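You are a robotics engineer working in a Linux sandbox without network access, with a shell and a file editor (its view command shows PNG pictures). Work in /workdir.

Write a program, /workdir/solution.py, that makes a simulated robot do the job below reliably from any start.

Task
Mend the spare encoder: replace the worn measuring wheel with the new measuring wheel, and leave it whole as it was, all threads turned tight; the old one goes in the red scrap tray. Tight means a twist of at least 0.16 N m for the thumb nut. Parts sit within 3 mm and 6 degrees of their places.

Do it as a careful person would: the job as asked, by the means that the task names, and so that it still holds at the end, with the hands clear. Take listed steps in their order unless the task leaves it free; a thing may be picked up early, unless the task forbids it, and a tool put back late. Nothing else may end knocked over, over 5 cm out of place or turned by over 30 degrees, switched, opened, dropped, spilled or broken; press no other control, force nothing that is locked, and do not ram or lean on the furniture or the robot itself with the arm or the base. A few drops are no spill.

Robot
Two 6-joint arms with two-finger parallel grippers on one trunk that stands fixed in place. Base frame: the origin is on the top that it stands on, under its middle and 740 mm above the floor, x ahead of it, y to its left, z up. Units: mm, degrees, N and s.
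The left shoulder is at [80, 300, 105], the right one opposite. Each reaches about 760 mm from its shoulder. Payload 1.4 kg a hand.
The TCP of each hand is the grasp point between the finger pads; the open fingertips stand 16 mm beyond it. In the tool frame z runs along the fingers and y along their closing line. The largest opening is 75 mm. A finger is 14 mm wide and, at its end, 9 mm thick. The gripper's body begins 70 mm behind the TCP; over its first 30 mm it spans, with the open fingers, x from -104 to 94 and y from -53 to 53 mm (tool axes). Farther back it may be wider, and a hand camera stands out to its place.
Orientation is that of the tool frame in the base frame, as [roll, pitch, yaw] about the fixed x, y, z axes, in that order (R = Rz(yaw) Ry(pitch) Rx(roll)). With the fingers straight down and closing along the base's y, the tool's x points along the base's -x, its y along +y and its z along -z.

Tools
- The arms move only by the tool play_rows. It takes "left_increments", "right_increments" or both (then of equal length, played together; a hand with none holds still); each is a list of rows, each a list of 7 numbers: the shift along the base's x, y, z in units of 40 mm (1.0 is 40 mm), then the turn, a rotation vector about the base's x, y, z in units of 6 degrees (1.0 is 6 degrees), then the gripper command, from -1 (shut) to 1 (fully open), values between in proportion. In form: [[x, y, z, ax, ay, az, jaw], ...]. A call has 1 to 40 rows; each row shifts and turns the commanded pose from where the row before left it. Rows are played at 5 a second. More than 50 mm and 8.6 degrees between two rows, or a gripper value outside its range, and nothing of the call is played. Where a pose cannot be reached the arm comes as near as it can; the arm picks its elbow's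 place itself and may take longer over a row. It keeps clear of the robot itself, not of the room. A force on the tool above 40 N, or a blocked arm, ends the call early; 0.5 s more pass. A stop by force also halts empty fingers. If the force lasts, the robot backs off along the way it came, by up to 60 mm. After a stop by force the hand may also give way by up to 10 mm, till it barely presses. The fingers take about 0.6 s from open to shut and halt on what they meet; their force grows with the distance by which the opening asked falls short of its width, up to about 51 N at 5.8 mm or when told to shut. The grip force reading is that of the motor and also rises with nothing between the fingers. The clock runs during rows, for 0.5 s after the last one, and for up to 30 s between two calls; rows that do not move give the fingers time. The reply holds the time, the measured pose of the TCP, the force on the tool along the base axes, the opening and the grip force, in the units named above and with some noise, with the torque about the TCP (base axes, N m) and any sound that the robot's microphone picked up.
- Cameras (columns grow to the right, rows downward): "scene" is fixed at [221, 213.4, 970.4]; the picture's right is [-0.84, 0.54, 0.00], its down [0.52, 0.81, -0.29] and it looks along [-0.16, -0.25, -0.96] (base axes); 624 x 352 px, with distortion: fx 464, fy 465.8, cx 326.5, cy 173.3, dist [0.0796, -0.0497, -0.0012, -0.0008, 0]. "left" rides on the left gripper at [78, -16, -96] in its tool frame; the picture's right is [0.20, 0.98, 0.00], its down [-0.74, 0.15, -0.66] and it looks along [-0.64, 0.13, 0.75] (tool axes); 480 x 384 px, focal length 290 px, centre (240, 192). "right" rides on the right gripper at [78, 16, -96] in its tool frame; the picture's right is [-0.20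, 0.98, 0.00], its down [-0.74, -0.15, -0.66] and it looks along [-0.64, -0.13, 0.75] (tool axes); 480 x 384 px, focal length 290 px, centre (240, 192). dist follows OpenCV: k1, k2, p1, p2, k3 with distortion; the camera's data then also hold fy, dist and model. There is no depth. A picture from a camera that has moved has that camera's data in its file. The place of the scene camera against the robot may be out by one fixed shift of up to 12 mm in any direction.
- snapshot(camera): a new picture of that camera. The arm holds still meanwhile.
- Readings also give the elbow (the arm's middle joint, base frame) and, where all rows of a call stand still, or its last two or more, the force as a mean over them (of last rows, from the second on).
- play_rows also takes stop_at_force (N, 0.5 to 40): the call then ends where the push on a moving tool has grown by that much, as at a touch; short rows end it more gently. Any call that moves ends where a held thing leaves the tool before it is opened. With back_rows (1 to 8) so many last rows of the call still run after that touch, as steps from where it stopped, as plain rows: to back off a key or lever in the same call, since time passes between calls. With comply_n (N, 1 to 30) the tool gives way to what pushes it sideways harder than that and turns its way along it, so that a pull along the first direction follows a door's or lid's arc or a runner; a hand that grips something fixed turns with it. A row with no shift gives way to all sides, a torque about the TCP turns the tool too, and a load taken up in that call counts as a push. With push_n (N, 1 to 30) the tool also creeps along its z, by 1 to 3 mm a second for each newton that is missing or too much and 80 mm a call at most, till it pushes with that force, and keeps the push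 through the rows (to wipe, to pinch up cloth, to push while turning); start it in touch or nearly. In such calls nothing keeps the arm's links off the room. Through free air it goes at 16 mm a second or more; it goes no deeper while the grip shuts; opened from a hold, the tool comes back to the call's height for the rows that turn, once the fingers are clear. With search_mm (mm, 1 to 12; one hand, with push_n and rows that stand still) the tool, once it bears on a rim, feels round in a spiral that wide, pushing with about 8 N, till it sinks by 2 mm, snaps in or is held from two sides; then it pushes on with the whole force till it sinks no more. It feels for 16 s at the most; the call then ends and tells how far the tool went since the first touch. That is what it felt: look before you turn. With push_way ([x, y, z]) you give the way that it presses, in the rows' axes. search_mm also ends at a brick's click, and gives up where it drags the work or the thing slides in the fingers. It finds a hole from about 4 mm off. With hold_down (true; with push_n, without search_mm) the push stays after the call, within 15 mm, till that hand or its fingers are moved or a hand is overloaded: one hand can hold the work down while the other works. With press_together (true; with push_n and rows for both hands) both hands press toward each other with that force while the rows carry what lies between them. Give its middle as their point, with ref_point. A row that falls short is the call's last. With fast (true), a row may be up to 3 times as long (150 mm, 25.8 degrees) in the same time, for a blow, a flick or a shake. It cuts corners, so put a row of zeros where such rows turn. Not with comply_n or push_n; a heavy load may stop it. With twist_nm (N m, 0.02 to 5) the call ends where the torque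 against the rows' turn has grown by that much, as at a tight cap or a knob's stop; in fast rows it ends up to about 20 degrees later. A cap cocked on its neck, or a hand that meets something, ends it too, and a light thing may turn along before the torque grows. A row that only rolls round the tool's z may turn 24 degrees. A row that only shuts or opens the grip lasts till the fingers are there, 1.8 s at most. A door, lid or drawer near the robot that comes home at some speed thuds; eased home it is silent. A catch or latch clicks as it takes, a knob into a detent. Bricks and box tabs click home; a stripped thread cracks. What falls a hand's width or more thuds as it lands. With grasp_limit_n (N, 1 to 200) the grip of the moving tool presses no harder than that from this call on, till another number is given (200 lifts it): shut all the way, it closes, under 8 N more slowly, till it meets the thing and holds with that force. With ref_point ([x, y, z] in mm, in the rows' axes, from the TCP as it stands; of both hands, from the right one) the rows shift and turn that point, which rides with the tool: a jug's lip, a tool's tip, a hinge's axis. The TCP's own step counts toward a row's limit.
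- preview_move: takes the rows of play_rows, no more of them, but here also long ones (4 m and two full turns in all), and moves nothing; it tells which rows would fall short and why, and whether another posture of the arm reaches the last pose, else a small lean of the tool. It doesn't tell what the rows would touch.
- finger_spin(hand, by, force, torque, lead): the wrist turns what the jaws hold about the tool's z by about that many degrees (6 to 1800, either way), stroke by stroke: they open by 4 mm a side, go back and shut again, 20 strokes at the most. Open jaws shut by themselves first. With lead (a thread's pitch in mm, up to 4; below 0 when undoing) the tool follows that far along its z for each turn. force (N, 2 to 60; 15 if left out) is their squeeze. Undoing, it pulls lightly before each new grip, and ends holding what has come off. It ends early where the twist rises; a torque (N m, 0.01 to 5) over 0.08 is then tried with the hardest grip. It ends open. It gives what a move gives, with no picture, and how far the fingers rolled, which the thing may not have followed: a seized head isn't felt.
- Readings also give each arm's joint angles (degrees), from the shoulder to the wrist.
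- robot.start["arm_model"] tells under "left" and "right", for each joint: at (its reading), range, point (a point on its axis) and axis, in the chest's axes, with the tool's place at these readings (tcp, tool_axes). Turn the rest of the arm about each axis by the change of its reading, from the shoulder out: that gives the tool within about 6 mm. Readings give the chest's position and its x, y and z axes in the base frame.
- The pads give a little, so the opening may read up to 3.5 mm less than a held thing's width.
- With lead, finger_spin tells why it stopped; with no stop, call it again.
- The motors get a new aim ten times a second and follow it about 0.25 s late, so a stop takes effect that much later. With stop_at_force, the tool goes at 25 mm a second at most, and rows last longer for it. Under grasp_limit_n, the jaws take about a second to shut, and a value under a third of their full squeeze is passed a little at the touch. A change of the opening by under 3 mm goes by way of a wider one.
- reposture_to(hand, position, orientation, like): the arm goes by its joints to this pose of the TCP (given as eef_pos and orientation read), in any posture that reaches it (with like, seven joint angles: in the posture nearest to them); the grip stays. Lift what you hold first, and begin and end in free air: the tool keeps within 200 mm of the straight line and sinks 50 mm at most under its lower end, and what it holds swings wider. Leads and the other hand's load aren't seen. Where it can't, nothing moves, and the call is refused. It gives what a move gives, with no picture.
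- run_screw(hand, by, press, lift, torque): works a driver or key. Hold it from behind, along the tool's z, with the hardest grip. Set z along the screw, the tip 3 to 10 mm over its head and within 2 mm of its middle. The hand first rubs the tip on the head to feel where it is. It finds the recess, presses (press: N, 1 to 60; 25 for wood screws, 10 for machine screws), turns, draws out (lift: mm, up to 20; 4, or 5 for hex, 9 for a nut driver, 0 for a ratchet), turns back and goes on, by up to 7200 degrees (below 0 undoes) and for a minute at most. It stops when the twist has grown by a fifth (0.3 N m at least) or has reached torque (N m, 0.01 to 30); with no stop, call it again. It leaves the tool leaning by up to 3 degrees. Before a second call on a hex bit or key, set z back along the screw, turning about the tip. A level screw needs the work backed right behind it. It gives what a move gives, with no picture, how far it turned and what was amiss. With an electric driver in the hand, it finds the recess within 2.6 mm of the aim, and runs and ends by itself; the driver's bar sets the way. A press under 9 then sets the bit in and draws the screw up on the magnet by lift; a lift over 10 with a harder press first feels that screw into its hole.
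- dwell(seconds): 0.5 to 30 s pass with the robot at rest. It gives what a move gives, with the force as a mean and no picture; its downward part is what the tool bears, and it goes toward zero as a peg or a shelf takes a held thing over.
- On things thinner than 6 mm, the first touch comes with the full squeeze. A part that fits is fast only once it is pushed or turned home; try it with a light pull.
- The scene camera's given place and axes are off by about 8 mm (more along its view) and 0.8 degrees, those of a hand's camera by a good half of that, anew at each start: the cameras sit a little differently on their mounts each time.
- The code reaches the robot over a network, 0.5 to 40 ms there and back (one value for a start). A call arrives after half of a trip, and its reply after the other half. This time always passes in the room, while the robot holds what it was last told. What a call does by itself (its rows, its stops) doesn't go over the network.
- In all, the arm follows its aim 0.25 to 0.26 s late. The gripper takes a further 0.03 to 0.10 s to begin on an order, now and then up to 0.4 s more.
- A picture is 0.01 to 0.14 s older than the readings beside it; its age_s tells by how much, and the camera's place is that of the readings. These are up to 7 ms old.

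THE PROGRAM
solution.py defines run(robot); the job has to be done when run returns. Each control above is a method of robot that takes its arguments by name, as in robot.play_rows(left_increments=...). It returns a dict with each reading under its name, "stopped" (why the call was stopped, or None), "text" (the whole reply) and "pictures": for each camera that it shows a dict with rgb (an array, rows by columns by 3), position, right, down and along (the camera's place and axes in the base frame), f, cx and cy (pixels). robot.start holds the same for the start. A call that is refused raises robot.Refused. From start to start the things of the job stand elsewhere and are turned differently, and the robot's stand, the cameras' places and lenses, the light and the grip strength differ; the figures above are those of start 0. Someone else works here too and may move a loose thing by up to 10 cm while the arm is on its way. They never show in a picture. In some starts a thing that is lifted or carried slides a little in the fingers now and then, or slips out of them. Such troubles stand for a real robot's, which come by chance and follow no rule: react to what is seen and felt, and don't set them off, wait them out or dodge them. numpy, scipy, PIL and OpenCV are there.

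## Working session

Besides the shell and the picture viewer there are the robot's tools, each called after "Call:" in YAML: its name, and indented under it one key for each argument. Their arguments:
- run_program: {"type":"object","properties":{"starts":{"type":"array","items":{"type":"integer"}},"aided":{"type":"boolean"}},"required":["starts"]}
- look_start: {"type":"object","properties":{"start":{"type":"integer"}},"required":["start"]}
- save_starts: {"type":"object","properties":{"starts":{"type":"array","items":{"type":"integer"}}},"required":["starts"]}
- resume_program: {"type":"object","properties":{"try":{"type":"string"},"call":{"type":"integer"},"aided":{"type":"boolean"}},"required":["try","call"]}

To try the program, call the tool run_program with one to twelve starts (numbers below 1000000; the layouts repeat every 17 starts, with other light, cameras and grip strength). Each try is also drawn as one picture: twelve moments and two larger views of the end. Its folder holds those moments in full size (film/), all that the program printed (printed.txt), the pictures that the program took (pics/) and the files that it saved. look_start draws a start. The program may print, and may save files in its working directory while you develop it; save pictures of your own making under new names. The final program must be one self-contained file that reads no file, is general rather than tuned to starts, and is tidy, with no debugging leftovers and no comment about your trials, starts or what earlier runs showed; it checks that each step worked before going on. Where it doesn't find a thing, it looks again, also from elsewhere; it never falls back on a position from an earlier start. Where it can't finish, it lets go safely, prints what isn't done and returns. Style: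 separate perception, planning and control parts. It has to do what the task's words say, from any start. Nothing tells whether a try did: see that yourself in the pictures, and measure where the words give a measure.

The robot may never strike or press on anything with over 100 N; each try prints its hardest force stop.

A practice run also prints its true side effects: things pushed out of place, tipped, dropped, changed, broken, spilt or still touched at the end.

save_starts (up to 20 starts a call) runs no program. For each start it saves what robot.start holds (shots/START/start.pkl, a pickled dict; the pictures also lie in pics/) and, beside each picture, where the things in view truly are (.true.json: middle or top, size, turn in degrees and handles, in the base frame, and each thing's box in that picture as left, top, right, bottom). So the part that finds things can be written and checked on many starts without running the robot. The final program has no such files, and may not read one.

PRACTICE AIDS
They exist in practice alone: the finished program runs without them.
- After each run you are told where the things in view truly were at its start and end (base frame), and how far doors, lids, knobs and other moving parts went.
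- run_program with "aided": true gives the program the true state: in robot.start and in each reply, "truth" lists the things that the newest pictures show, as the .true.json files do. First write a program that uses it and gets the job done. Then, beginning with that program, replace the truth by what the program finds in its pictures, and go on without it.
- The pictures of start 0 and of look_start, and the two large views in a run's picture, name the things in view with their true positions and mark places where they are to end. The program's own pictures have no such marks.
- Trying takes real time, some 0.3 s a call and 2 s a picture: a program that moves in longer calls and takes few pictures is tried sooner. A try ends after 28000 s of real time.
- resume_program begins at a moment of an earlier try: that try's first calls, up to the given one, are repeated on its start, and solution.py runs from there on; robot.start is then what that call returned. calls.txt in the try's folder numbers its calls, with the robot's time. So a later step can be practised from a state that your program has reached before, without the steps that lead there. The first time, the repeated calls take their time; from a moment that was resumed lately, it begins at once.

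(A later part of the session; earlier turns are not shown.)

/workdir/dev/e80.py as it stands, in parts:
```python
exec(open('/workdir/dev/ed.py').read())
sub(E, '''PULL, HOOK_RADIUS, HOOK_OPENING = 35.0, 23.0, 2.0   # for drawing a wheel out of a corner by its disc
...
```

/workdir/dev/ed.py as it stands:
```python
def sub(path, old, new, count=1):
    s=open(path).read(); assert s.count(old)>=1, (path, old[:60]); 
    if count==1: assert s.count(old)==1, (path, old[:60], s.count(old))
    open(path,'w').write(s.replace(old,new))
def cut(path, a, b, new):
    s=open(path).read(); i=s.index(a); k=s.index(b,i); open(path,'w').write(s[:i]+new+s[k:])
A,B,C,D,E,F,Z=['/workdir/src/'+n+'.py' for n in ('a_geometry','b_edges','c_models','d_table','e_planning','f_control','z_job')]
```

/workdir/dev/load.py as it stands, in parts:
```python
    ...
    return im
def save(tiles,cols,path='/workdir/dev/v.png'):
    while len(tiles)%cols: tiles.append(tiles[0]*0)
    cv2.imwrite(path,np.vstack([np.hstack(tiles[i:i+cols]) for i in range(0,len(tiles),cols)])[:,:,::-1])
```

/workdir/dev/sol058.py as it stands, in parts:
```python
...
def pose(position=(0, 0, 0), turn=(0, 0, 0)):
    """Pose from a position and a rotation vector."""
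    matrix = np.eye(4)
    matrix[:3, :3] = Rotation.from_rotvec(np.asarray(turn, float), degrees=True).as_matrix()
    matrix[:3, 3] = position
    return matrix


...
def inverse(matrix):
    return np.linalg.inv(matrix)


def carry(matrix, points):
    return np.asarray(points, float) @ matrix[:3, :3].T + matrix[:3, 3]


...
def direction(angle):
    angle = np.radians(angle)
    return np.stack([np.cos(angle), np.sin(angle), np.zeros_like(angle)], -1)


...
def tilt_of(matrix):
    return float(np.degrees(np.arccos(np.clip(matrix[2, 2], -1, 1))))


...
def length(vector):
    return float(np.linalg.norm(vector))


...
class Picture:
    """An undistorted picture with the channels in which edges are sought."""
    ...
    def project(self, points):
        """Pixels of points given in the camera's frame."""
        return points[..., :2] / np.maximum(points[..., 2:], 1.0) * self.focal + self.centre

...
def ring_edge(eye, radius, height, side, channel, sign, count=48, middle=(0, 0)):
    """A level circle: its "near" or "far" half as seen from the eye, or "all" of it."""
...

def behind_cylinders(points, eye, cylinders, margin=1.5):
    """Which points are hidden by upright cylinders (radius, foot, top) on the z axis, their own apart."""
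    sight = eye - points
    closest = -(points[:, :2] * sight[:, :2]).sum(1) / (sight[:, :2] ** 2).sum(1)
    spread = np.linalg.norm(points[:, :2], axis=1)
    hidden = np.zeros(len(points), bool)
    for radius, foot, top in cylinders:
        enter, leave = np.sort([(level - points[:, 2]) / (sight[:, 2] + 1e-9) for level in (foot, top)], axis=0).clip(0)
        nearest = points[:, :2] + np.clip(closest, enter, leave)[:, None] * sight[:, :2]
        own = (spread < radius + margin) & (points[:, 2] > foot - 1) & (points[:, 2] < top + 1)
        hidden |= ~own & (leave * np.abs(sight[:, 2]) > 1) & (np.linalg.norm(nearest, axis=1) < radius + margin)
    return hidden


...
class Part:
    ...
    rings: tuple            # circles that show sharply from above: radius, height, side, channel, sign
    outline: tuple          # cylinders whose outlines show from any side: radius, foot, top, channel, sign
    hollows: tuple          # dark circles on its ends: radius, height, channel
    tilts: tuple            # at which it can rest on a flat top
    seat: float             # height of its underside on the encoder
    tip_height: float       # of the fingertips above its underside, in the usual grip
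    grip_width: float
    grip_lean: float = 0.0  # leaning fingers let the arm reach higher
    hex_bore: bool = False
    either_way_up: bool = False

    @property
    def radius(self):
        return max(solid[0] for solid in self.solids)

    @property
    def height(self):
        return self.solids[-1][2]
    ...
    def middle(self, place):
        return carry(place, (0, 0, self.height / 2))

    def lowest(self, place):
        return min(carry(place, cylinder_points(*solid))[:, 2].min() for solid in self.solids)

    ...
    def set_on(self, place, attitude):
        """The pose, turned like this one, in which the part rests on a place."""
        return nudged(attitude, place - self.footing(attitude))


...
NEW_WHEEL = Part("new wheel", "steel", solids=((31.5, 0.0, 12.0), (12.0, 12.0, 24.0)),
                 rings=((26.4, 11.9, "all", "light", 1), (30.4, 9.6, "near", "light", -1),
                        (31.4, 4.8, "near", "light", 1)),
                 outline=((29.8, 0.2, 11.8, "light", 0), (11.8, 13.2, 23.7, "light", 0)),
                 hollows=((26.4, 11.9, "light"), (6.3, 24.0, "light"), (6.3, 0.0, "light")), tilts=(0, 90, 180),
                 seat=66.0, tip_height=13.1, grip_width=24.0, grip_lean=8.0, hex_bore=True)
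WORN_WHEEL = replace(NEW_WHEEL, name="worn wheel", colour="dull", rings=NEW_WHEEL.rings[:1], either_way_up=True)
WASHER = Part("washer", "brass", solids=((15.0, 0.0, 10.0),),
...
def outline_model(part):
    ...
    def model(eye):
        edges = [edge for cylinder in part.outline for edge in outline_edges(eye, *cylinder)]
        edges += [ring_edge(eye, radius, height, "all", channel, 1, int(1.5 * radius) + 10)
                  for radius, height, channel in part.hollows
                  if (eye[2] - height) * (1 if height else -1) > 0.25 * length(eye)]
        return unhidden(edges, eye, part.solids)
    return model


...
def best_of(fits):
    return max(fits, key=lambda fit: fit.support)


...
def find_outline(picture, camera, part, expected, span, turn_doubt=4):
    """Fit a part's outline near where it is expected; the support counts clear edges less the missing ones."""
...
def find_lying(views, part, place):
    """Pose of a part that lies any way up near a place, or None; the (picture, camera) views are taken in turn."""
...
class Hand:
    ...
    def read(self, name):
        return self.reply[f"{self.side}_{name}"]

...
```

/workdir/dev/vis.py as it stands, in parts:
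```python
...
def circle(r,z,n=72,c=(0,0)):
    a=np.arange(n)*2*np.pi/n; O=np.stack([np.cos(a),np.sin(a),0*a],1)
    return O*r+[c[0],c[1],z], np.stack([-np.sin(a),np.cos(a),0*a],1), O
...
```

```bash
cd /workdir && cat > dev/t80.py <<'EOF'
import sys, glob, pickle, io, contextlib; sys.path.insert(0, '/workdir')
import numpy as np, cv2
src = ''.join(open(f).read() for f in sorted(glob.glob('/workdir/src/[a-z]_*.py')))
import types; S = types.ModuleType('S'); sys.modules['S'] = S; exec(compile(src, 'S', 'exec'), S.__dict__)
np.set_printoptions(precision=1, suppress=True, linewidth=170)
def pic(rgb, focal, centre, covered):
    p = S.Picture(dict(f=focal[0], fy=focal[1], cx=centre[0] + .5, cy=centre[1] + .5, position=[0, 0, 0], right=[1, 0, 0], down=[0, 1, 0], along=[0, 0, 1], rgb=rgb)); p.covered = covered.copy(); return p
def cases():
    for f in sorted(glob.glob('/workdir/dev/lying_*.pkl')):
        for d in pickle.load(open(f, 'rb')):
            d['true'] = None if d['truth'] is None else np.array(d['truth']['centre']) + d['encoder'][:3, 3] - [130, 30, 0]
            d['views'] = [(pic(*v[:4]), v[4]) for v in d['views']]; d['P'] = {p.name: p for p in (S.NEW_WHEEL, S.WORN_WHEEL, S.NUT, S.WASHER)}[d['part']]
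            yield d
if __name__ == '__main__':
    for d in cases():
        if d['true'] is None or d['true'][2] < -50: t = 'gone'
        else: t = f"t{d['truth']['tilt']} y{d['truth']['yaw']:.0f} off {S.length((d['true'] - d['place'])[:2]):.0f} at {d['true'][:2]}"
        out = io.StringIO()
        with contextlib.redirect_stdout(out): f = S.find_lying(d['views'], d['P'], d['place'])
        last = out.getvalue().strip().split('\n')[-1].split('[')[1][:44]
        r = 'None' if f is None else f"t{S.tilt_of(f):.0f} err {(d['P'].middle(f) - d['true']) if d['true'] is not None else ''}"
        print(d['run'][-3:], d['n'], len(d['views']), t, '=>', r, last)
EOF
time python3 dev/t80.py
```

```text
408 11 2 t0 y-64 off 4 at [276.3 156.3] => t1 err [-0.5  1.7  1.4] (179, 1, 19), (114, 1, 44), (112, 1, 12), (4
408 46 2 t177 y-128 off 6 at [112.3  99.3] => t179 err [ 0.3 -0.9 -1.2] (70, 179, -74), (70, 179, -69), (69, 179, -7
408 130 2 t90 y-28 off 11 at [273.3 118.3] => None (-4, 105, 52), (-5, 91, -141), (-6, 93, -87)
408 142 2 t90 y-28 off 24 at [273.3 118.3] => None (10, 92, -113), (8, 82, -127), (7, 86, 56), 
408 156 2 t90 y-28 off 23 at [273.3 118.3] => t83 err [ -0.1  -0.8 -14.8] (19, 83, -122), (0, 135, 47), (-14, 87, -152
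408 167 2 t90 y-28 off 31 at [273.3 118.3] => t89 err [-1.5 -0.8 -7.7] (40, 89, -121), (13, 83, -126), (12, 100, 54
408 203 2 t0 y-58 off 5 at [277.3 123.3] => t1 err [-1.1  1.8 -2.3] (177, 1, -70), (111, 1, -81), (109, 1, -78),
409 81 2 t180 y-174 off 12 at [ 10. 102.] => t172 err [ 9.3 -9.9  3.2] (70, 172, -36), (68, 175, 24), (67, 177, 31)
409 191 2 t90 y44 off 18 at [266. 101.] => t89 err [-5.3 -1.9 -7.2] (24, 89, -45), (22, 89, -47), (7, 134, 145),
409 227 2 t0 y87 off 7 at [270.  88.] => t1 err [-4.7 -0.  -0.3] (173, 1, -80), (114, 1, -90), (68, 5, -103),
409 276 2 t176 y26 off 24 at [89. 92.] => t173 err [ 2.6 -1.2 -1.6] (60, 173, -27), (59, 173, -28), (59, 173, -3
409 411 2 t180 y113 off 6 at [254.  84.] => t170 err [-4.8 -0.5  0.3] (63, 170, 105), (62, 170, 106), (54, 169, 10
409 452 2 t90 y134 off 12 at [270. 101.] => None (1, 90, 30), (1, 92, 56), (0, 96, -147), (-3
409 464 2 t90 y134 off 21 at [270. 101.] => None (7, 90, -147), (-1, 90, -123), (-1, 89, 22),
409 499 2 t90 y134 off 11 at [270. 101.] => None (13, 89, 36), (7, 100, -127), (4, 89, -142),
409 513 2 t90 y134 off 30 at [270. 101.] => None (2, 88, -130), (-3, 98, 58), (-3, 72, 38), (
409 542 2 t90 y134 off 43 at [270. 101.] => None (5, 92, -137), (4, 93, 31), (-7, 95, -116), 
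409 608 2 t90 y134 off 14 at [270. 101.] => None (4, 91, -147), (2, 91, 22), (0, 91, -123), (
409 622 2 t90 y134 off 4 at [270. 101.] => None (5, 90, 32), (2, 91, -146), (-2, 89, -118), 
409 636 2 t90 y134 off 20 at [270. 101.] => None (6, 88, 53), (6, 91, -146), (2, 91, -129), (
409 650 2 t90 y134 off 31 at [270. 101.] => None (5, 86, -151), (0, 81, 43), (-6, 88, 33), (-
409 664 2 t90 y134 off 26 at [270. 101.] => None (4, 93, 31), (1, 87, 51), (-1, 79, 42), (-1,
410 112 1 t180 y-8 off 30 at [33.7 88.3] => t92 err [-11.8 -40.8  28.3] (7, 92, -146), (2, 92, 23), (2, 146, 98), (1
410 130 2 t180 y-8 off 6 at [33.7 88.3] => t179 err [ 8.9 -2.8  0.4] (57, 179, -44), (57, 179, -44), (37, 179, -4
410 325 2 t180 y-5 off 5 at [237.7 114.3] => t180 err [-6.3 -1.3  1.3] (65, 180, -65), (64, 180, -79), (64, 179, -1
410 365 2 t90 y133 off 14 at [248.7 111.3] => None (2, 92, 34), (1, 94, -146), (1, 93, 58), (-2
410 379 2 t90 y133 off 21 at [248.7 111.3] => None (6, 87, -150), (4, 89, 58), (3, 89, -128), (
410 393 2 t90 y133 off 15 at [248.7 111.3] => None (2, 88, 55), (1, 91, -146), (1, 91, -125), (
410 407 2 t90 y133 off 31 at [248.7 111.3] => None (0, 95, 56), (-2, 96, -124), (-3, 72, 43), (
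410 427 2 t90 y133 off 37 at [248.7 111.3] => None (-2, 89, -144), (-3, 89, -103), (-4, 91, 32)
410 456 2 t90 y133 off 45 at [248.7 111.3] => None (5, 89, 48), (2, 94, -133), (-5, 93, 75), (-
410 464 2 t90 y133 off 165 at [248.7 111.3] => None (9, 93, -147), (8, 85, 62), (7, 84, -124), (
410 492 2 t90 y133 off 14 at [248.7 111.3] => None (2, 99, 59), (1, 92, 32), (1, 121, -134), (-
410 516 2 t90 y133 off 35 at [248.7 111.3] => None (3, 94, 35), (-1, 87, 49), (-3, 88, -117), (
410 546 2 t90 y133 off 33 at [248.7 111.3] => t89 err [-3.3 -7.3 -9.9] (36, 89, -135), (3, 90, 38), (-1, 99, -124),
410 584 2 t0 y178 off 8 at [257.7 124.3] => t1 err [-5.  -0.7  1.1] (172, 1, -64), (104, 1, -80), (42, 163, 123)
410 630 2 t0 y-108 off 2 at [ 40.7 129.3] => t0 err [ 6.1 -1.5  0.1] (157, 0, 153), (80, 1, 145), (60, 5, -71), (
410 681 2 t0 y-25 off 2 at [40.7 94.3] => None (9, 168, -91), (7, 6, -154), (3, 155, 155), 
410 687 2 t0 y-25 off 21 at [40.7 94.3] => None (6, 118, 95), (5, 128, -180), (2, 61, -87), 
410 695 2 t0 y-25 off 19 at [40.7 94.3] => None (3, 93, 123), (0, 91, 84), (-1, 125, 93), (-
410 705 2 t0 y-25 off 21 at [40.7 94.3] => None (4, 119, 98), (3, 99, 118), (3, 91, -61), (2
410 719 2 t0 y-25 off 22 at [40.7 94.3] => t4 err [13.6 -4.7  3.9] (111, 4, 156), (45, 163, -166), (29, 152, 73
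410 768 2 t0 y-19 off 10 at [241.7 110.3] => t1 err [-5.7 -0.2  1.5] (177, 1, -57), (46, 164, 113), (45, 163, 120
410 866 1 t180 y51 off 12 at [  2.7 166.3] => t174 err [10.5 -4.9 -1.9] (36, 174, 24), (35, 174, 35), (35, 173, 36),
410 1211 2 t180 y51 off 14 at [  2.7 166.3] => t179 err [ 9.3 -4.1  7.3] (44, 179, -48), (43, 179, 2), (-3, 88, 9), (
424 80 2 t180 y-127 off 16 at [ 47. 113.] => t178 err [-3.9 -2.3 -2.6] (45, 178, 62), (45, 178, 61), (36, 178, 50),
424 317 2 t180 y40 off 5 at [188. 132.] => t178 err [ 3.9  1.9 -0.4] (74, 178, -167), (66, 171, -153), (59, 171, 
424 339 2 t180 y40 off 16 at [188. 132.] => t178 err [ 2.7  3.8 -2.3] (64, 178, -152), (64, 177, -142), (63, 178, 
424 381 2 t90 y119 off 22 at [216. 153.] => t94 err [  3.6   1.9 -15.4] (34, 94, -151), (22, 89, 30), (2, 91, -132),
424 417 2 t0 y54 off 7 at [231. 152.] => t1 err [ 3.1  5.1 -1.7] (163, 1, -63), (105, 1, -74), (105, 1, -83),
424 485 2 t180 y-130 off 2 at [ 85. 194.] => t174 err [-3.8 -0.3 -3.3] (81, 174, 32), (81, 174, 32), (80, 174, 39),
424 927 1 t180 y-130 off 8 at [ 85. 194.] => t175 err [-0.2  4.1 -2. ] (40, 175, -22), (39, 175, -8), (39, 175, -22
424 1037 2 t180 y-130 off 8 at [ 85. 194.] => t175 err [-5.4 -0.2 -4.6] (81, 175, 27), (80, 175, 24), (79, 175, 27),
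real	2m35.367s
user	2m32.028s
sys	0m3.472s
```

```bash
cd /workdir && cat > dev/t81.py <<'EOF'
import sys; sys.path.insert(0, '/workdir/dev')
from t80 import *
want = [tuple(a.split(':')) for a in sys.argv[1:]]; ims = []
for d in cases():
    if (d['run'][-3:], str(d['n'])) in want:
        for p, cam in d['views']:
            im = p.rgb.copy(); im[p.covered] = 0.6 * im[p.covered] + [0, 60, 0]
            im = cv2.resize(im.astype(np.uint8), (600, 480), interpolation=cv2.INTER_CUBIC)
            for q, c in ((d['true'], (255, 0, 0)), (d['place'] + [0, 0, 12], (0, 0, 255))):
                u = (p.project(S.carry(S.inverse(cam), q)) + .5) * 1.25; cv2.circle(im, tuple(int(v) for v in u), 3, c, -1)
            cv2.putText(im, f"{d['run'][-3:]} {d['n']}", (5, 22), 0, 0.7, (255, 0, 0), 2); ims.append(im)
        if len(ims) % 2: ims.append(ims[0] * 0)
cv2.imwrite('/workdir/dev/v.png', np.vstack([np.hstack(ims[i:i + 2]) for i in range(0, len(ims), 2)])[:, :, ::-1])
EOF
python3 dev/t81.py 410:681 408:130
```

```text
(no output)
```

View /workdir/dev/v.png

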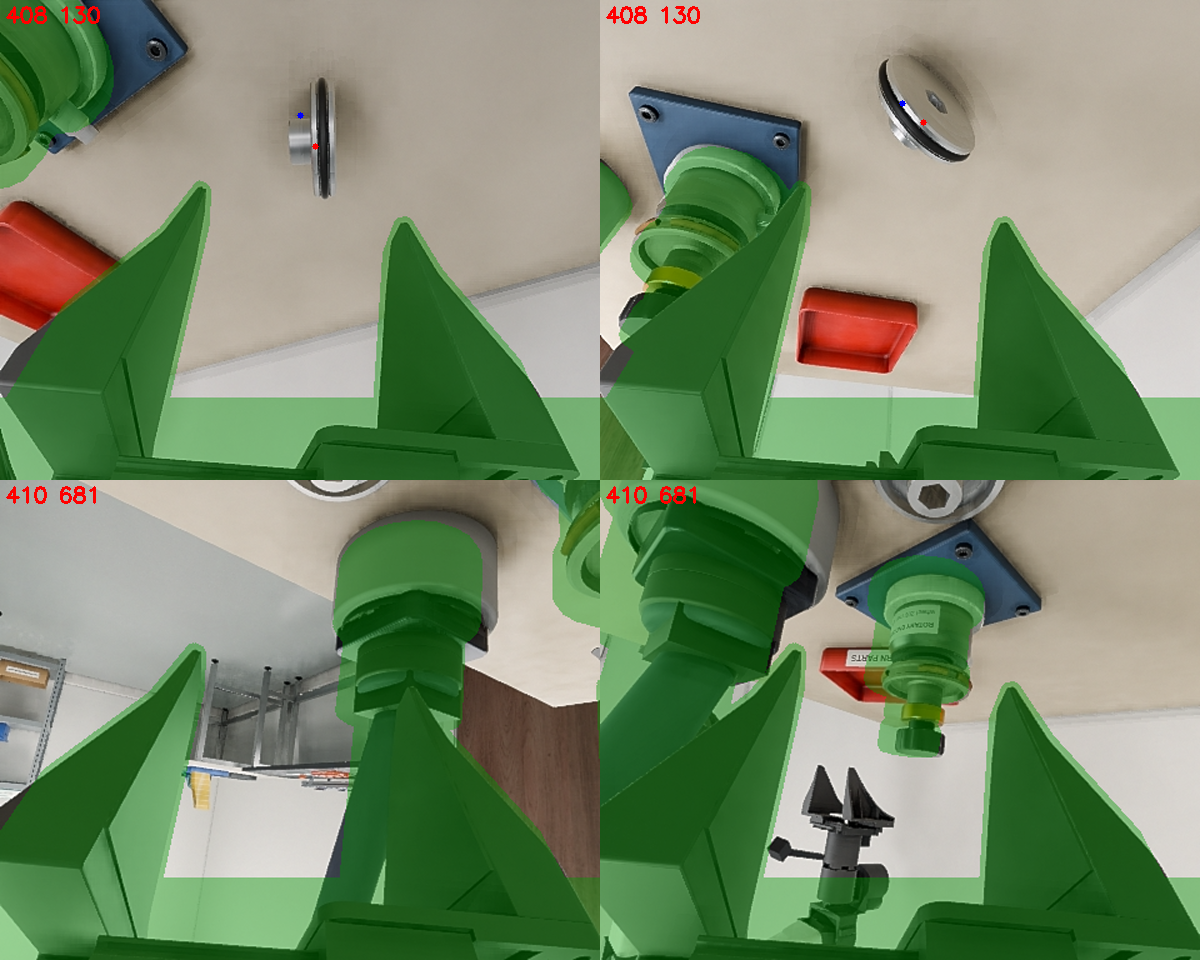

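```bash
cd /workdir && awk '$1>470 && $1<1200 || /^##/' runs/058_start424/trace.txt | sed -n '/Dropped new wheel \[105.7/,$p' | grep -v "preview<" | cut -c1-250 | sed -n 1,75p
```

```text
## Dropped new wheel [105.7  48.4   0. ] -> ([74, 186, 12], 180)
## fix [16.1 19.  -4.6  2.4  0.3  0.9] 0.99 77
## spindle new wheel [ 0.1 -0.2 -0.1 -0.1 -0.4  0. ] 0.56 47
## fix [16.2 18.9 -4.8  2.4  0.4  0.8] 0.95 74
## fix [15.2 18.8 -3.8  2.3  0.4  0.4] 0.97 116
## miss [-0.1  0.2  0.   0.1  0.1  0.1] 0.0
## Setback: the fingers missed the new wheel.
## fix [16.  19.1 -4.7  2.3  0.4  0.6] 0.95 83
## spindle new wheel [ 0.2 -0.3 -0.3 -0.2 -0.3  0. ] 0.52 43
## spot new wheel [ 84.  192.4   0. ] 0.73
## hover left [ 92.5 169.1  30. ] heading 57 lean -10 rank 1
481 travel<travel<hover<study<pull_clear<reach_for_l t329.4 l d[-226.1 -133.   -12.3    2.4   10.2  -24.9] p[80.7, 147.5, 122.6] o[-178.1, -8.2, 154.3] F[3.0, -2.8, 1.0] Mz-0.09 w0.9 g0.2 
482 look<study<pull_clear<reach_for_loose<take_from_ left new m [74, 186, 12] y-130 t180; clamp [130, 30, 95] y-90 t0; thumb [130, 30, 111] y-90 t0; worn  [130, 30, 78] y-90 t0
## spot new wheel [280.3  25.9   0. ] 0.55
## hover left [ 91.8 171.5  29.8] heading -62 lean 8 rank 0
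484 travel<travel<hover<study<pull_clear<reach_for_l t334.4 l d[  -0.7    2.4   -0.2  -13.8    3.  -120.3] p[76.9, 151.7, 124.2] o[177.7, 8.8, 34.7] F[-3.1, -1.5, 2.1] Mz0.02 w0.9 g0.1 
485 look<study<pull_clear<reach_for_loose<take_from_ left new m [74, 186, 12] y-130 t180; clamp [130, 30, 95] y-90 t0; thumb [130, 30, 111] y-90 t0; worn  [130, 30, 78] y-90 t0
## spot new wheel None 0.34
## lying new wheel [(43, 174, 2), (43, 174, 4), (42, 174, 36), (41, 177, 37), (40, 173, 53), (39, 177, 36), (39, 175, 77)] [ 85.2 198.5  -3.6] [np.float64(0.8)]
## lying new wheel [(81, 174, 32), (81, 174, 32), (80, 174, 39), (79, 174, 36), (79, 174, 40), (78, 174, 36), (77, 175, 46)] [ 81.2 193.7  -4.5] [np.float64(0.76)]
## hover left [ 85.  189.   36.5] heading -28 lean -11 rank 29
854 travel<travel<hover<pull_clear<reach_for_loose<t t362.9 l d[ -6.8  17.5 -41.3  25.5   8.7  28.7] p[70.3, 169.7, 80.5] o[-161.5, -7.5, 62.7] F[-1.3, 4.0, -1.2] Mz-0.08 w0.9 g0.0 
855 look<sight_on_table<pull_clear<reach_for_loose<t left new m [74, 186, 12] y-130 t180; clamp [130, 30, 95] y-90 t0; thumb [130, 30, 111] y-90 t0; worn  [130, 30, 78] y-90 t0
## table new wheel [ 83.1 198.   -7.1] 176 -24 0.61 24
856 _steer<lower<pull_clear<reach_for_loose<take_fro t363.9 l d[  0.4   3.1 -12.    0.4   0.1   0.7] p[70.8, 171.2, 71.8] o[-161.4, -7.6, 63.6] F[0.5, 0.0, 2.1] Mz-0.12 w0.9 g0.0 
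857 _steer<lower<pull_clear<reach_for_loose<take_fro t364.6 l d[  0.1   2.1 -12.    0.3   0.1   0.1] p[70.8, 172.2, 70.4] o[-161.4, -7.7, 63.7] F[-0.1, -1.3, 1.4] Mz-0.04 w0.9 g0.1 left hand out of reach, approached as far as the arm can: row 1 (row 
858 _steer<lower<pull_clear<reach_for_loose<take_fro t365.3 l d[ 0.1  1.4 -4.   0.2  0.1  0. ] p[70.8, 172.2, 70.4] o[-161.4, -7.7, 63.7] F[-0.4, -0.2, 1.2] Mz-0.07 w0.9 g0.1 left hand out of reach, approached as far as the arm can: row 1 (row 1: the
## hooked [  0.1   1.9 -31.8   0.3   0.2   0.1] -2.6 [ 0.3 -1.   0. ]
860 drag<pull_clear<reach_for_loose<take_from_table< t366.1 l d[ 1.6 -5.8 -2.   0.  -0.   0. ] p[71.6, 170.7, 66.7] o[-160.8, -8.6, 63.7] F[-1.6, 4.8, -0.4] Mz-0.07 w1.2 g0.5 
862 drag<pull_clear<reach_for_loose<take_from_table< t366.9 l d[ 1.6 -5.8 -2.   0.  -0.   0. ] p[72.8, 166.6, 64.6] o[-160.5, -9.0, 63.8] F[-1.5, 3.1, -1.0] Mz0.03 w1.2 g0.0 
864 drag<pull_clear<reach_for_loose<take_from_table< t367.7 l d[ 1.6 -5.8 -2.   0.  -0.   0. ] p[74.0, 158.9, 62.3] o[-160.8, -8.6, 63.9] F[-1.4, 3.4, 0.8] Mz0.01 w1.2 g0.0 
866 drag<pull_clear<reach_for_loose<take_from_table< t368.5 l d[ 1.6 -5.8 -2.   0.  -0.   0. ] p[75.5, 153.6, 60.6] o[-160.7, -8.7, 64.0] F[-2.7, 2.6, 0.2] Mz0.08 w1.2 g0.0 
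868 drag<pull_clear<reach_for_loose<take_from_table< t369.2 l d[ 1.6 -5.8 -2.   0.  -0.   0. ] p[77.1, 147.4, 58.3] o[-160.7, -8.7, 64.0] F[-0.7, 3.9, -1.1] Mz0.0 w1.2 g0.1 
870 drag<pull_clear<reach_for_loose<take_from_table< t370.0 l d[ 1.6 -5.8 -2.   0.  -0.   0. ] p[77.4, 147.7, 60.1] o[-160.0, -9.6, 64.0] F[-3.2, 6.7, 0.1] Mz-0.05 w1.2 g0.0 
872 drag<pull_clear<reach_for_loose<take_from_table< t370.8 l d[ 1.6 -5.8 -2.   0.  -0.   0. ] p[77.9, 148.1, 62.7] o[-159.1, -10.9, 63.8] F[-4.8, 9.6, 2.9] Mz0.0 w1.2 g0.1 
874 drag<pull_clear<reach_for_loose<take_from_table< t371.6 l d[ 1.6 -5.8 -1.6  0.  -0.   0. ] p[77.6, 149.1, 65.7] o[-158.1, -12.3, 63.7] F[-4.9, 11.0, 3.1] Mz-0.12 w1.2 g0.0 
876 drag<pull_clear<reach_for_loose<take_from_table< t372.4 l d[ 1.6 -5.8 -1.4  0.  -0.   0. ] p[77.6, 149.9, 68.2] o[-157.2, -13.3, 63.6] F[-3.8, 9.8, 4.8] Mz-0.21 w1.2 g0.1 
878 drag<pull_clear<reach_for_loose<take_from_table< t373.2 l d[ 1.6 -5.8 -0.6  0.  -0.   0. ] p[77.5, 151.4, 72.1] o[-156.0, -15.0, 63.3] F[-5.0, 12.6, 6.2] Mz-0.2 w1.2 g0.0 
880 drag<pull_clear<reach_for_loose<take_from_table< t374.0 l d[ 1.6 -5.8  0.1  0.  -0.   0. ] p[75.3, 154.2, 77.9] o[-154.1, -16.2, 63.0] F[-6.4, 14.2, 7.0] Mz-0.26 w1.2 g0.0 
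882 drag<pull_clear<reach_for_loose<take_from_table< t374.7 l d[ 1.6 -5.8  0.5  0.  -0.   0. ] p[74.7, 155.7, 82.7] o[-152.6, -18.0, 62.6] F[-5.7, 17.0, 6.2] Mz-0.27 w1.2 g0.0 
883 drag<pull_clear<reach_for_loose<take_from_table< t375.9 l d[-14.2  53.2   0.   -0.    0.1  -0. ] p[72.8, 156.9, 52.8] o[-159.7, -8.5, 64.1] F[1.8, -5.0, -0.6] Mz0.02 w1.2 g0.1 
## Setback: the new wheel had first to be drawn out of a corner.
884 rise<withdraw<free_hand<persist t377.0 l d[ 0.   0.  21.3  0.   0.   0. ] p[73.8, 156.8, 69.6] o[-160.1, -8.2, 64.1] F[0.0, 0.0, -1.7] Mz0.0 w1.2 g0.1 
886 travel<travel<go_to_rest<persist t382.7 l d[227.5 127.2  60.3  -8.8 -15.9 114.6] p[301.7, 282.5, 132.6] o[-178.3, 1.6, 179.8] F[-4.4, 0.9, -3.2] Mz-0.04 w1.2 g0.0 
## hover left [ 86.1 181.9  23. ] heading 44 lean -10 rank 2
890 travel<travel<hover<study<reach_for_loose<take_f t386.7 l d[-232.5 -120.2  -19.3    4.1    8.3  -40. ] p[73.3, 160.4, 114.3] o[-177.7, -7.9, 140.0] F[2.2, -1.8, 1.4] Mz-0.03 w74.8 g0.1 
891 look<study<reach_for_loose<take_from_table<take< left new m [74, 186, 12] y-130 t180; clamp [130, 30, 95] y-90 t0; thumb [130, 30, 111] y-90 t0; worn  [130, 30, 78] y-90 t0
## spot new wheel [ 88.2 186.5   0. ] 0.54
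910 travel<travel<go_to_rest<hover<study<reach_for_l t392.0 l d[232.5 120.2  19.3  -4.2  -8.7  40. ] p[301.6, 280.7, 132.8] o[-178.1, 1.6, -179.9] F[-2.1, -0.1, -0.8] Mz0.06 w74.8 g0.0 
## lying new wheel [(40, 175, -22), (39, 175, -8), (39, 175, -22), (37, 179, 83), (37, 177, 33), (36, 177, -20), (35, 175, 68)] [ 84.8 198.1  -3.1] [np.float64(0.77)]
## hover left [ 96.7 163.2  30. ] heading 58 lean -10 rank 6
1033 travel<travel<hover<study<pull_clear<reach_for_l t413.1 l d[-221.9 -138.9  -12.3    1.9    9.8  -23.3] p[84.0, 142.9, 120.9] o[-177.1, -8.5, 156.7] F[2.9, -1.8, 1.6] Mz-0.07 w3.0 g0.1 
1034 look<study<pull_clear<reach_for_loose<take_from_ left new m [74, 186, 12] y-130 t180; clamp [130, 30, 95] y-90 t0; thumb [130, 30, 111] y-90 t0; worn  [130, 30, 78] y-90 t0
## spot new wheel [285.9  24.9   0. ] 0.51
## hover left [ 95.9 165.6  29.8] heading -62 lean 8 rank 0
1036 travel<travel<hover<study<pull_clear<reach_for_l t418.3 l d[  -0.8    2.4   -0.2  -11.5  -15.9 -119.3] p[81.0, 143.4, 121.8] o[178.3, 8.9, 37.4] F[2.7, -2.4, 2.2] Mz-0.03 w3.0 g0.0 
1037 look<study<pull_clear<reach_for_loose<take_from_ left new m [74, 186, 12] y-130 t180; clamp [130, 30, 95] y-90 t0; thumb [130, 30, 111] y-90 t0; worn  [130, 30, 78] y-90 t0
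## spot new wheel [ 75.6 187.5   0. ] 0.37
## lying new wheel [(46, 174, 70), (46, 175, 45), (46, 175, 44), (44, 173, 69), (44, 175, 13), (42, 170, 75), (38, 172, 41)] [ 84.7 199.1  -3.4] [np.float64(0.85)]
## lying new wheel [(81, 175, 27), (80, 175, 24), (79, 175, 27), (79, 175, 42), (78, 174, 19), (77, 174, 47), (72, 175, 30)] [ 79.6 193.8  -5.5] [np.float64(0.74)]
## hover left [ 84.4 190.1  35.5] heading -14 lean -11 rank 36
## table new wheel [ 83.8 198.2  -4.9] 178 69 0.54 19
## hooked [  3.4  -0.  -31.4  -0.9  -0.2  -0.4] -9.0 [ 0.3 -1.   0. ]
## Setback: the new wheel had first to be drawn out of a corner.
## hover left [ 88.6 185.   25.1] heading 44 lean -10 rank 2
## spot new wheel [ 89.  186.4   0. ] 0.54
## lying new wheel [(42, 175, -18), (42, 175, -15), (40, 176, 1), (37, 172, 46), (36, 178, -65), (35, 171, 145), (35, 174, 97)] [ 84.8 198.3  -3. ] [np.float64(0.79)]
## hover left [ 97.5 163.1  30. ] heading 58 lean -10 rank 6
## spot new wheel [288.4  24.1   0. ] 0.54
## hover left [ 96.7 165.5  29.8] heading -62 lean 8 rank 0
## spot new wheel [ 75.8 187.6   0. ] 0.4
## lying new wheel [(47, 174, -4), (47, 175, 30), (46, 175, 3), (46, 175, 50), (45, 174, 49), (44, 175, 43), (43, 171, 67)] [ 85.1 198.3  -3.3] [np.float64(0.86)]
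## lying new wheel [(79, 174, 22), (77, 175, 17), (77, 175, 5), (77, 174, 39), (76, 174, 3), (75, 174, 24), (75, 174, 24)] [ 80.3 193.9  -4.5] [np.float64(0.71)]
## hover left [ 84.1 189.1  36.5] heading -28 lean -11 rank 24
## table new wheel [ 82.9 198.   -7.6] 176 -46 0.59 23
```

```bash
cd /workdir && awk '$1>486 && $1<925' runs/058_start424/trace.txt | grep "preview<" | sed -E 's/^[0-9]+ //; s/short by [0-9.]+ mm and [0-9.]+ degrees//; s/row [0-9, ]+\(row [0-9]+//; s/turned by.*//' | cut -c1-200 | sort | uniq -c | sort -rn | head -12;  awk '$1>500 && $1<516' runs/058_start424/trace.txt | cut -c1-260
```

```text
    351 preview<route<hover<pull_clear<reach_for_loose<t left hand would fall short: : the arm would meet the robot's body; ; another posture of the arm reaches the last pose)
     12 preview<reaches<drag<pull_clear<reach_for_loose< every row is in reach
     10 preview<route<hover<study<reach_for_loose<take_f left hand would fall short: : the arm would meet the robot's body; ; no clear posture reaches the last pose from here)
      9 preview<route<hover<hover<study<reach_for_loose< left hand would fall short: : the arm would meet the robot's body; ; no clear posture reaches the last pose from here)
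      5 preview<route<hover<pull_clear<reach_for_loose<t left hand would fall short: : the arm would meet the robot's body; ; another posture of the arm reaches the last po
      4 preview<route<hover<study<reach_for_loose<take_f left hand would fall short: : joint 4 at its end (1 is at the shoulder); ; no clear posture reaches the last pose from here)
      4 preview<route<hover<hover<study<reach_for_loose< left hand would fall short: : joint 4 at its end (1 is at the shoulder); ; no clear posture reaches the last pose from here)
      2 preview<route<hover<study<reach_for_loose<take_f left hand would fall short: : the arm would meet the robot's body; ; no clear posture reaches the last pose from here; it does with the tool turne
      2 preview<route<hover<pull_clear<reach_for_loose<t left hand would fall short: : the arm would meet the robot's body; ; another posture of the arm reaches the las
      2 preview<route<hover<pull_clear<reach_for_loose<t left hand would fall short: : the arm would meet the robot's body; ; another posture of the arm reaches the 
      2 preview<route<hover<pull_clear<reach_for_loose<t left hand would fall short: : the arm would meet the robot's body; ; another posture of the arm rea
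      1 preview<route<hover<study<reach_for_loose<take_f left hand would fall short: : the arm would meet the robot's body; ; no clear posture reaches the last pose from here; it does with the tool turn
501 preview<route<hover<pull_clear<reach_for_loose<t left hand would fall short: row 5, 6 (row 5: the arm would meet the robot's body; short by 11.0 mm and 0.0 degrees; another posture of the arm reaches the last pose)
502 preview<route<hover<pull_clear<reach_for_loose<t left hand would fall short: row 5, 6 (row 5: the arm would meet the robot's body; short by 11.0 mm and 0.0 degrees; another posture of the arm reaches the last pose)
503 preview<route<hover<pull_clear<reach_for_loose<t left hand would fall short: row 5, 6 (row 5: the arm would meet the robot's body; short by 18.0 mm and 0.0 degrees; another posture of the arm reaches the last pose)
504 preview<route<hover<pull_clear<reach_for_loose<t left hand would fall short: row 5, 6 (row 5: the arm would meet the robot's body; short by 11.0 mm and 0.0 degrees; another posture of the arm reaches the last pose)
505 preview<route<hover<pull_clear<reach_for_loose<t left hand would fall short: row 5, 6 (row 5: the arm would meet the robot's body; short by 11.0 mm and 0.0 degrees; another posture of the arm reaches the last pose)
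506 preview<route<hover<pull_clear<reach_for_loose<t left hand would fall short: row 5, 6 (row 5: the arm would meet the robot's body; short by 18.0 mm and 0.0 degrees; another posture of the arm reaches the last pose)
507 preview<route<hover<pull_clear<reach_for_loose<t left hand would fall short: row 5, 6 (row 5: the arm would meet the robot's body; short by 18.0 mm and 0.0 degrees; another posture of the arm reaches the last pose)
508 preview<route<hover<pull_clear<reach_for_loose<t left hand would fall short: row 5, 6 (row 5: the arm would meet the robot's body; short by 18.0 mm and 0.0 degrees; another posture of the arm reaches the last pose)
509 preview<route<hover<pull_clear<reach_for_loose<t left hand would fall short: row 5, 6 (row 5: the arm would meet the robot's body; short by 18.0 mm and 0.0 degrees; another posture of the arm reaches the last pose)
510 preview<route<hover<pull_clear<reach_for_loose<t left hand would fall short: row 5, 6 (row 5: the arm would meet the robot's body; short by 18.0 mm and 0.0 degrees; another posture of the arm reaches the last pose)
511 preview<route<hover<pull_clear<reach_for_loose<t left hand would fall short: row 5, 6 (row 5: the arm would meet the robot's body; short by 18.0 mm and 0.0 degrees; another posture of the arm reaches the last pose)
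512 preview<route<hover<pull_clear<reach_for_loose<t left hand would fall short: row 5, 6 (row 5: the arm would meet the robot's body; short by 18.0 mm and 0.0 degrees; another posture of the arm reaches the last pose)
513 preview<route<hover<pull_clear<reach_for_loose<t left hand would fall short: row 5, 6 (row 5: the arm would meet the robot's body; short by 18.0 mm and 0.0 degrees; another posture of the arm reaches the last pose)
514 preview<route<hover<pull_clear<reach_for_loose<t left hand would fall short: row 5, 6 (row 5: the arm would meet the robot's body; short by 4.0 mm and 0.0 degrees; another posture of the arm reaches the last pose)
515 preview<route<hover<pull_clear<reach_for_loose<t left hand would fall short: row 5, 6 (row 5: the arm would meet the robot's body; short by 4.0 mm and 0.0 degrees; another posture of the arm reaches the last pose)
```

```bash
cd /workdir && cat > dev/e81.py <<'EOF'
exec(open('/workdir/dev/ed.py').read())
sub(B, '''def behind_cylinders(''', '''def tyre_edges(eye, radius, height, half_width):
    """Both borders of the near half of a dark, round band."""
    ring = ring_edge(eye, radius, height, "near", "shade", 1, 60)
    across = np.cross(ring.along, eye - ring.points)
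    across /= np.linalg.norm(across, axis=1, keepdims=True)
    return [replace(ring, points=ring.points + half_width * way, outward=way) for way in (across, -across)]


def behind_cylinders(''')
sub(C, '''    hex_bore: bool = False
''', '''    tyre: tuple = ()        # a dark band that shows from the side: radius, height, half width
    hex_bore: bool = False
''')
sub(C, '''grip_lean=8.0, hex_bore=True)
WORN_WHEEL = replace(NEW_WHEEL, name="worn wheel", colour="dull", rings=NEW_WHEEL.rings[:1], either_way_up=True)''', '''grip_lean=8.0, tyre=(29.0, 6.0, 2.5), hex_bore=True)
WORN_WHEEL = replace(NEW_WHEEL, name="worn wheel", colour="dull", rings=NEW_WHEEL.rings[:1], either_way_up=True)''')
sub(C, '''(1 if height else -1) > 0.25 * length(eye)]
''', '''(1 if height else -1) > 0.25 * length(eye)]
        if part.tyre and abs(eye[2]) < 0.7 * length(eye):
            edges += tyre_edges(eye, *part.tyre)
''')
EOF
python3 dev/e81.py; cat > dev/t82.py <<'EOF'
import sys; sys.path.insert(0, '/workdir/dev')
from t80 import *
from dataclasses import replace
sel = [d for d in cases() if d['truth'] and d['truth']['tilt'] == 90 and S.length((d['true'] - d['place'])[:2]) < 25]
poses = []
for d in sel[::2]:
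    for view in d['views']:
        fits = []
        for b in (d['truth']['yaw'] + 90, d['truth']['yaw'] - 90):
            g = d['P'].set_on(d['true'] * [1, 1, 0], S.pose(turn=90 * S.direction(b + 90.0)))
            fits.append(S.find_outline(*view, d['P'], g, 30, 8))
        f = S.best_of(fits); poses.append((view, f.pose)); print(d['run'][-3:], d['n'], round(f.share, 2), round(f.support), round(S.tilt_of(f.pose)), d['P'].middle(f.pose) - d['true'])
for R in (28, 29, 30):
    for hw in (1.8, 2.2, 2.6, 3.0):
        P = replace(S.NEW_WHEEL, tyre=(R, 6.0, hw)); fs = [S.find_outline(*v, P, p, 4, 3) for v, p in poses]
        print(R, hw, round(np.mean([f.support for f in fs]), 1), round(np.mean([f.share for f in fs]), 2), round(np.mean([P.lowest(f.pose) for f in fs]), 1))
EOF
python3 dev/t82.py
```

```text
408 130 0.57 36 91 [-0.7 -1.1 -5.9]
408 130 0.58 42 91 [-1.7 -1.3 -5.2]
408 156 0.56 31 91 [-1.6  1.4 -1.4]
408 156 0.51 29 92 [-1.1 -0.7 -5.5]
409 452 0.52 33 91 [-4.5 -1.6 -3.6]
409 452 0.59 45 91 [-4.8 -1.  -4.2]
409 499 0.52 33 91 [-3.8 -1.7 -6.4]
409 499 0.58 43 91 [-5.4 -1.6 -4. ]
409 622 0.52 33 91 [-4.6 -1.9 -4.2]
409 622 0.59 44 91 [-5.5 -2.3 -4.5]
410 365 0.56 40 90 [-6.4 -2.  -0.9]
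410 365 0.65 52 91 [-5.6 -2.6 -1.8]
410 393 0.53 34 90 [-6.9 -1.   1.4]
410 393 0.69 54 91 [-5.9 -2.2 -1.9]
424 381 0.51 31 91 [ 5.2  2.4 -5.1]
424 381 0.65 47 91 [ 2.3  1.8 -4.7]
28 1.8 30.5 0.51 -1.2
28 2.2 33.1 0.53 -2.6
28 2.6 35.9 0.54 -3.5
28 3.0 33.4 0.53 -4.5
29 1.8 36.1 0.55 -1.5
29 2.2 36.6 0.56 -3.3
29 2.6 39.8 0.57 -4.1
29 3.0 34.8 0.54 -5.3
30 1.8 39.2 0.58 -2.9
30 2.2 37.5 0.56 -4.0
30 2.6 39.6 0.58 -4.7
30 3.0 32.5 0.53 -6.6
```

```bash
cd /workdir && sed -i 's/tyre=(29.0, 6.0, 2.5)/tyre=(29.5, 6.0, 2.4)/' src/c_models.py && python3 dev/t80.py | cut -c1-130
```

```text
408 11 2 t0 y-64 off 4 at [276.3 156.3] => t1 err [-0.5  1.7  1.4] (179, 1, 19), (114, 1, 44), (112, 1, 12), (3
408 46 2 t177 y-128 off 6 at [112.3  99.3] => t179 err [ 0.3 -1.  -1.2] (69, 179, -78), (68, 177, -104), (67, 176, -
408 130 2 t90 y-28 off 11 at [273.3 118.3] => t91 err [-1.5 -1.4 -5.5] (77, 91, -119), (35, 88, 61), (-23, 177, 154
408 142 2 t90 y-28 off 24 at [273.3 118.3] => t91 err [-1.8 -0.9 -6.4] (49, 91, -120), (42, 86, 60), (-20, 78, 59),
408 156 2 t90 y-28 off 23 at [273.3 118.3] => t92 err [-1.2  0.  -5.7] (50, 92, -120), (25, 88, 61), (-22, 96, -94)
408 167 2 t90 y-28 off 31 at [273.3 118.3] => None (-12, 114, -9), (-14, 166, 37), (-14, 130, -
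408 203 2 t0 y-58 off 5 at [277.3 123.3] => t1 err [-1.1  1.8 -2.3] (177, 1, -70), (111, 1, -81), (109, 1, -78),
409 81 2 t180 y-174 off 12 at [ 10. 102.] => t172 err [ 9.3 -9.9  3.2] (70, 172, -36), (68, 175, 24), (67, 177, 31)
409 191 2 t90 y44 off 18 at [266. 101.] => t92 err [-4.7 -2.3 -5.3] (62, 92, -47), (56, 92, -46), (54, 92, -46),
409 227 2 t0 y87 off 7 at [270.  88.] => t1 err [-4.7 -0.  -0.3] (173, 1, -80), (114, 1, -90), (68, 5, -103),
409 276 2 t176 y26 off 24 at [89. 92.] => t172 err [ 0.7 -2.6 -4. ] (60, 172, 2), (59, 173, -28), (59, 173, -29)
409 411 2 t180 y113 off 6 at [254.  84.] => t170 err [-4.8 -0.5  0.3] (63, 170, 105), (62, 170, 106), (62, 169, 10
409 452 2 t90 y134 off 12 at [270. 101.] => t91 err [-4.8 -0.9 -4.1] (53, 91, -136), (-5, 94, -129), (-13, 83, 48
409 464 2 t90 y134 off 21 at [270. 101.] => t91 err [-6.2 -3.3 -6.4] (66, 91, -136), (54, 91, -136), (14, 85, 43)
409 499 2 t90 y134 off 11 at [270. 101.] => None (2, 91, -140), (-4, 90, 56), (-7, 76, 46), (
409 513 2 t90 y134 off 30 at [270. 101.] => t91 err [-7.  -3.1 -5.8] (48, 91, -136), (42, 91, -136), (34, 88, 44)
409 542 2 t90 y134 off 43 at [270. 101.] => None (-7, 90, 37), (-11, 138, 27), (-11, 93, -139
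409 608 2 t90 y134 off 14 at [270. 101.] => None (6, 94, -135), (-1, 92, 54), (-11, 170, -57)
409 622 2 t90 y134 off 4 at [270. 101.] => None (3, 91, -141), (-3, 86, 40), (-7, 76, 44), (
409 636 2 t90 y134 off 20 at [270. 101.] => None (5, 95, -134), (-3, 95, -145), (-6, 94, 28),
409 650 2 t90 y134 off 31 at [270. 101.] => None (5, 85, 44), (-4, 98, 53), (-7, 87, 40), (-9
409 664 2 t90 y134 off 26 at [270. 101.] => None (4, 86, 42), (3, 90, -140), (-3, 101, 57), (
410 112 1 t180 y-8 off 30 at [33.7 88.3] => None (3, 89, -150), (0, 39, -101), (-2, 93, -83),
410 130 2 t180 y-8 off 6 at [33.7 88.3] => t179 err [ 9.  -2.8  0.4] (56, 179, -43), (55, 179, -44), (37, 178, -4
410 325 2 t180 y-5 off 5 at [237.7 114.3] => t180 err [-6.3 -1.3  1.3] (65, 180, -65), (64, 180, -79), (64, 179, -1
410 365 2 t90 y133 off 14 at [248.7 111.3] => None (1, 95, -121), (-5, 88, 59), (-6, 97, -146),
410 379 2 t90 y133 off 21 at [248.7 111.3] => t91 err [-6.  -5.  -3.7] (58, 91, -134), (16, 90, 49), (-20, 141, 1),
410 393 2 t90 y133 off 15 at [248.7 111.3] => t91 err [-5.8 -2.2 -2. ] (64, 91, -134), (20, 93, -138), (-2, 90, 50)
410 407 2 t90 y133 off 31 at [248.7 111.3] => t88 err [ 1.4  2.  -4. ] (44, 88, 46), (19, 89, 47), (-5, 134, 25), (
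410 427 2 t90 y133 off 37 at [248.7 111.3] => t89 err [ 2.6  3.  -3.2] (39, 89, 46), (31, 91, -134), (28, 91, -134)
410 456 2 t90 y133 off 45 at [248.7 111.3] => None (-4, 90, -132), (-6, 92, 47), (-10, 90, -129
410 464 2 t90 y133 off 165 at [248.7 111.3] => None (7, 88, -123), (4, 115, 93), (1, 65, -88), (
410 492 2 t90 y133 off 14 at [248.7 111.3] => t103 err [-7.3 10.3 -0.5] (17, 103, -134), (9, 95, 45), (0, 83, 40), (
410 516 2 t90 y133 off 35 at [248.7 111.3] => None (-2, 96, -136), (-6, 74, 47), (-7, 86, 41), 
410 546 2 t90 y133 off 33 at [248.7 111.3] => t91 err [-4.9 -4.4 -3.4] (75, 91, -134), (26, 89, 46), (-6, 96, -150)
410 584 2 t0 y178 off 8 at [257.7 124.3] => t1 err [-5.  -0.7  1.1] (172, 1, -64), (104, 1, -80), (40, 163, 127)
410 630 2 t0 y-108 off 2 at [ 40.7 129.3] => t0 err [ 6.1 -1.5  0.1] (157, 0, 153), (80, 1, 145), (60, 5, -71), (
410 681 2 t0 y-25 off 2 at [40.7 94.3] => None (9, 168, -91), (7, 6, -154), (5, 32, 141), (
410 687 2 t0 y-25 off 21 at [40.7 94.3] => None (-1, 173, -136), (-1, 142, 7), (-2, 90, -148
410 695 2 t0 y-25 off 19 at [40.7 94.3] => None (1, 93, 123), (-1, 91, 84), (-4, 83, -69), (
410 705 2 t0 y-25 off 21 at [40.7 94.3] => None (3, 88, -57), (2, 98, 119), (-3, 98, 92), (-
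410 719 2 t0 y-25 off 22 at [40.7 94.3] => t4 err [13.6 -4.7  3.9] (111, 4, 156), (45, 162, -166), (23, 155, 73
410 768 2 t0 y-19 off 10 at [241.7 110.3] => t1 err [-5.7 -0.2  1.5] (177, 1, -57), (46, 164, 113), (45, 163, 120
410 866 1 t180 y51 off 12 at [  2.7 166.3] => t174 err [10.5 -4.9 -1.9] (36, 174, 24), (35, 174, 35), (35, 177, -176
410 1211 2 t180 y51 off 14 at [  2.7 166.3] => t179 err [ 9.3 -4.1  7.3] (44, 179, -48), (43, 179, 2), (-14, 125, 9),
424 80 2 t180 y-127 off 16 at [ 47. 113.] => t178 err [-3.9 -2.3 -2.6] (45, 178, 62), (36, 178, 50), (26, 178, 29),
424 317 2 t180 y40 off 5 at [188. 132.] => t178 err [ 3.9  1.9 -0.4] (74, 178, -167), (66, 171, -153), (61, 171, 
424 339 2 t180 y40 off 16 at [188. 132.] => t178 err [ 2.7  3.8 -2.3] (64, 178, -152), (64, 177, -144), (64, 177, 
424 381 2 t90 y119 off 22 at [216. 153.] => t91 err [ 2.4  1.6 -5. ] (80, 91, -149), (56, 89, 31), (-17, 97, 6), 
424 417 2 t0 y54 off 7 at [231. 152.] => t1 err [ 3.1  5.1 -1.7] (163, 1, -63), (105, 1, -74), (105, 1, -83),
424 485 2 t180 y-130 off 2 at [ 85. 194.] => t174 err [-3.8 -0.3 -3.3] (81, 174, 32), (81, 174, 32), (80, 174, 39),
424 927 1 t180 y-130 off 8 at [ 85. 194.] => t175 err [-0.2  4.1 -2. ] (40, 175, -22), (39, 175, -8), (39, 175, -22
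424 1037 2 t180 y-130 off 8 at [ 85. 194.] => t175 err [-5.4 -0.2 -4.6] (81, 175, 27), (80, 175, 24), (79, 175, 27),
```

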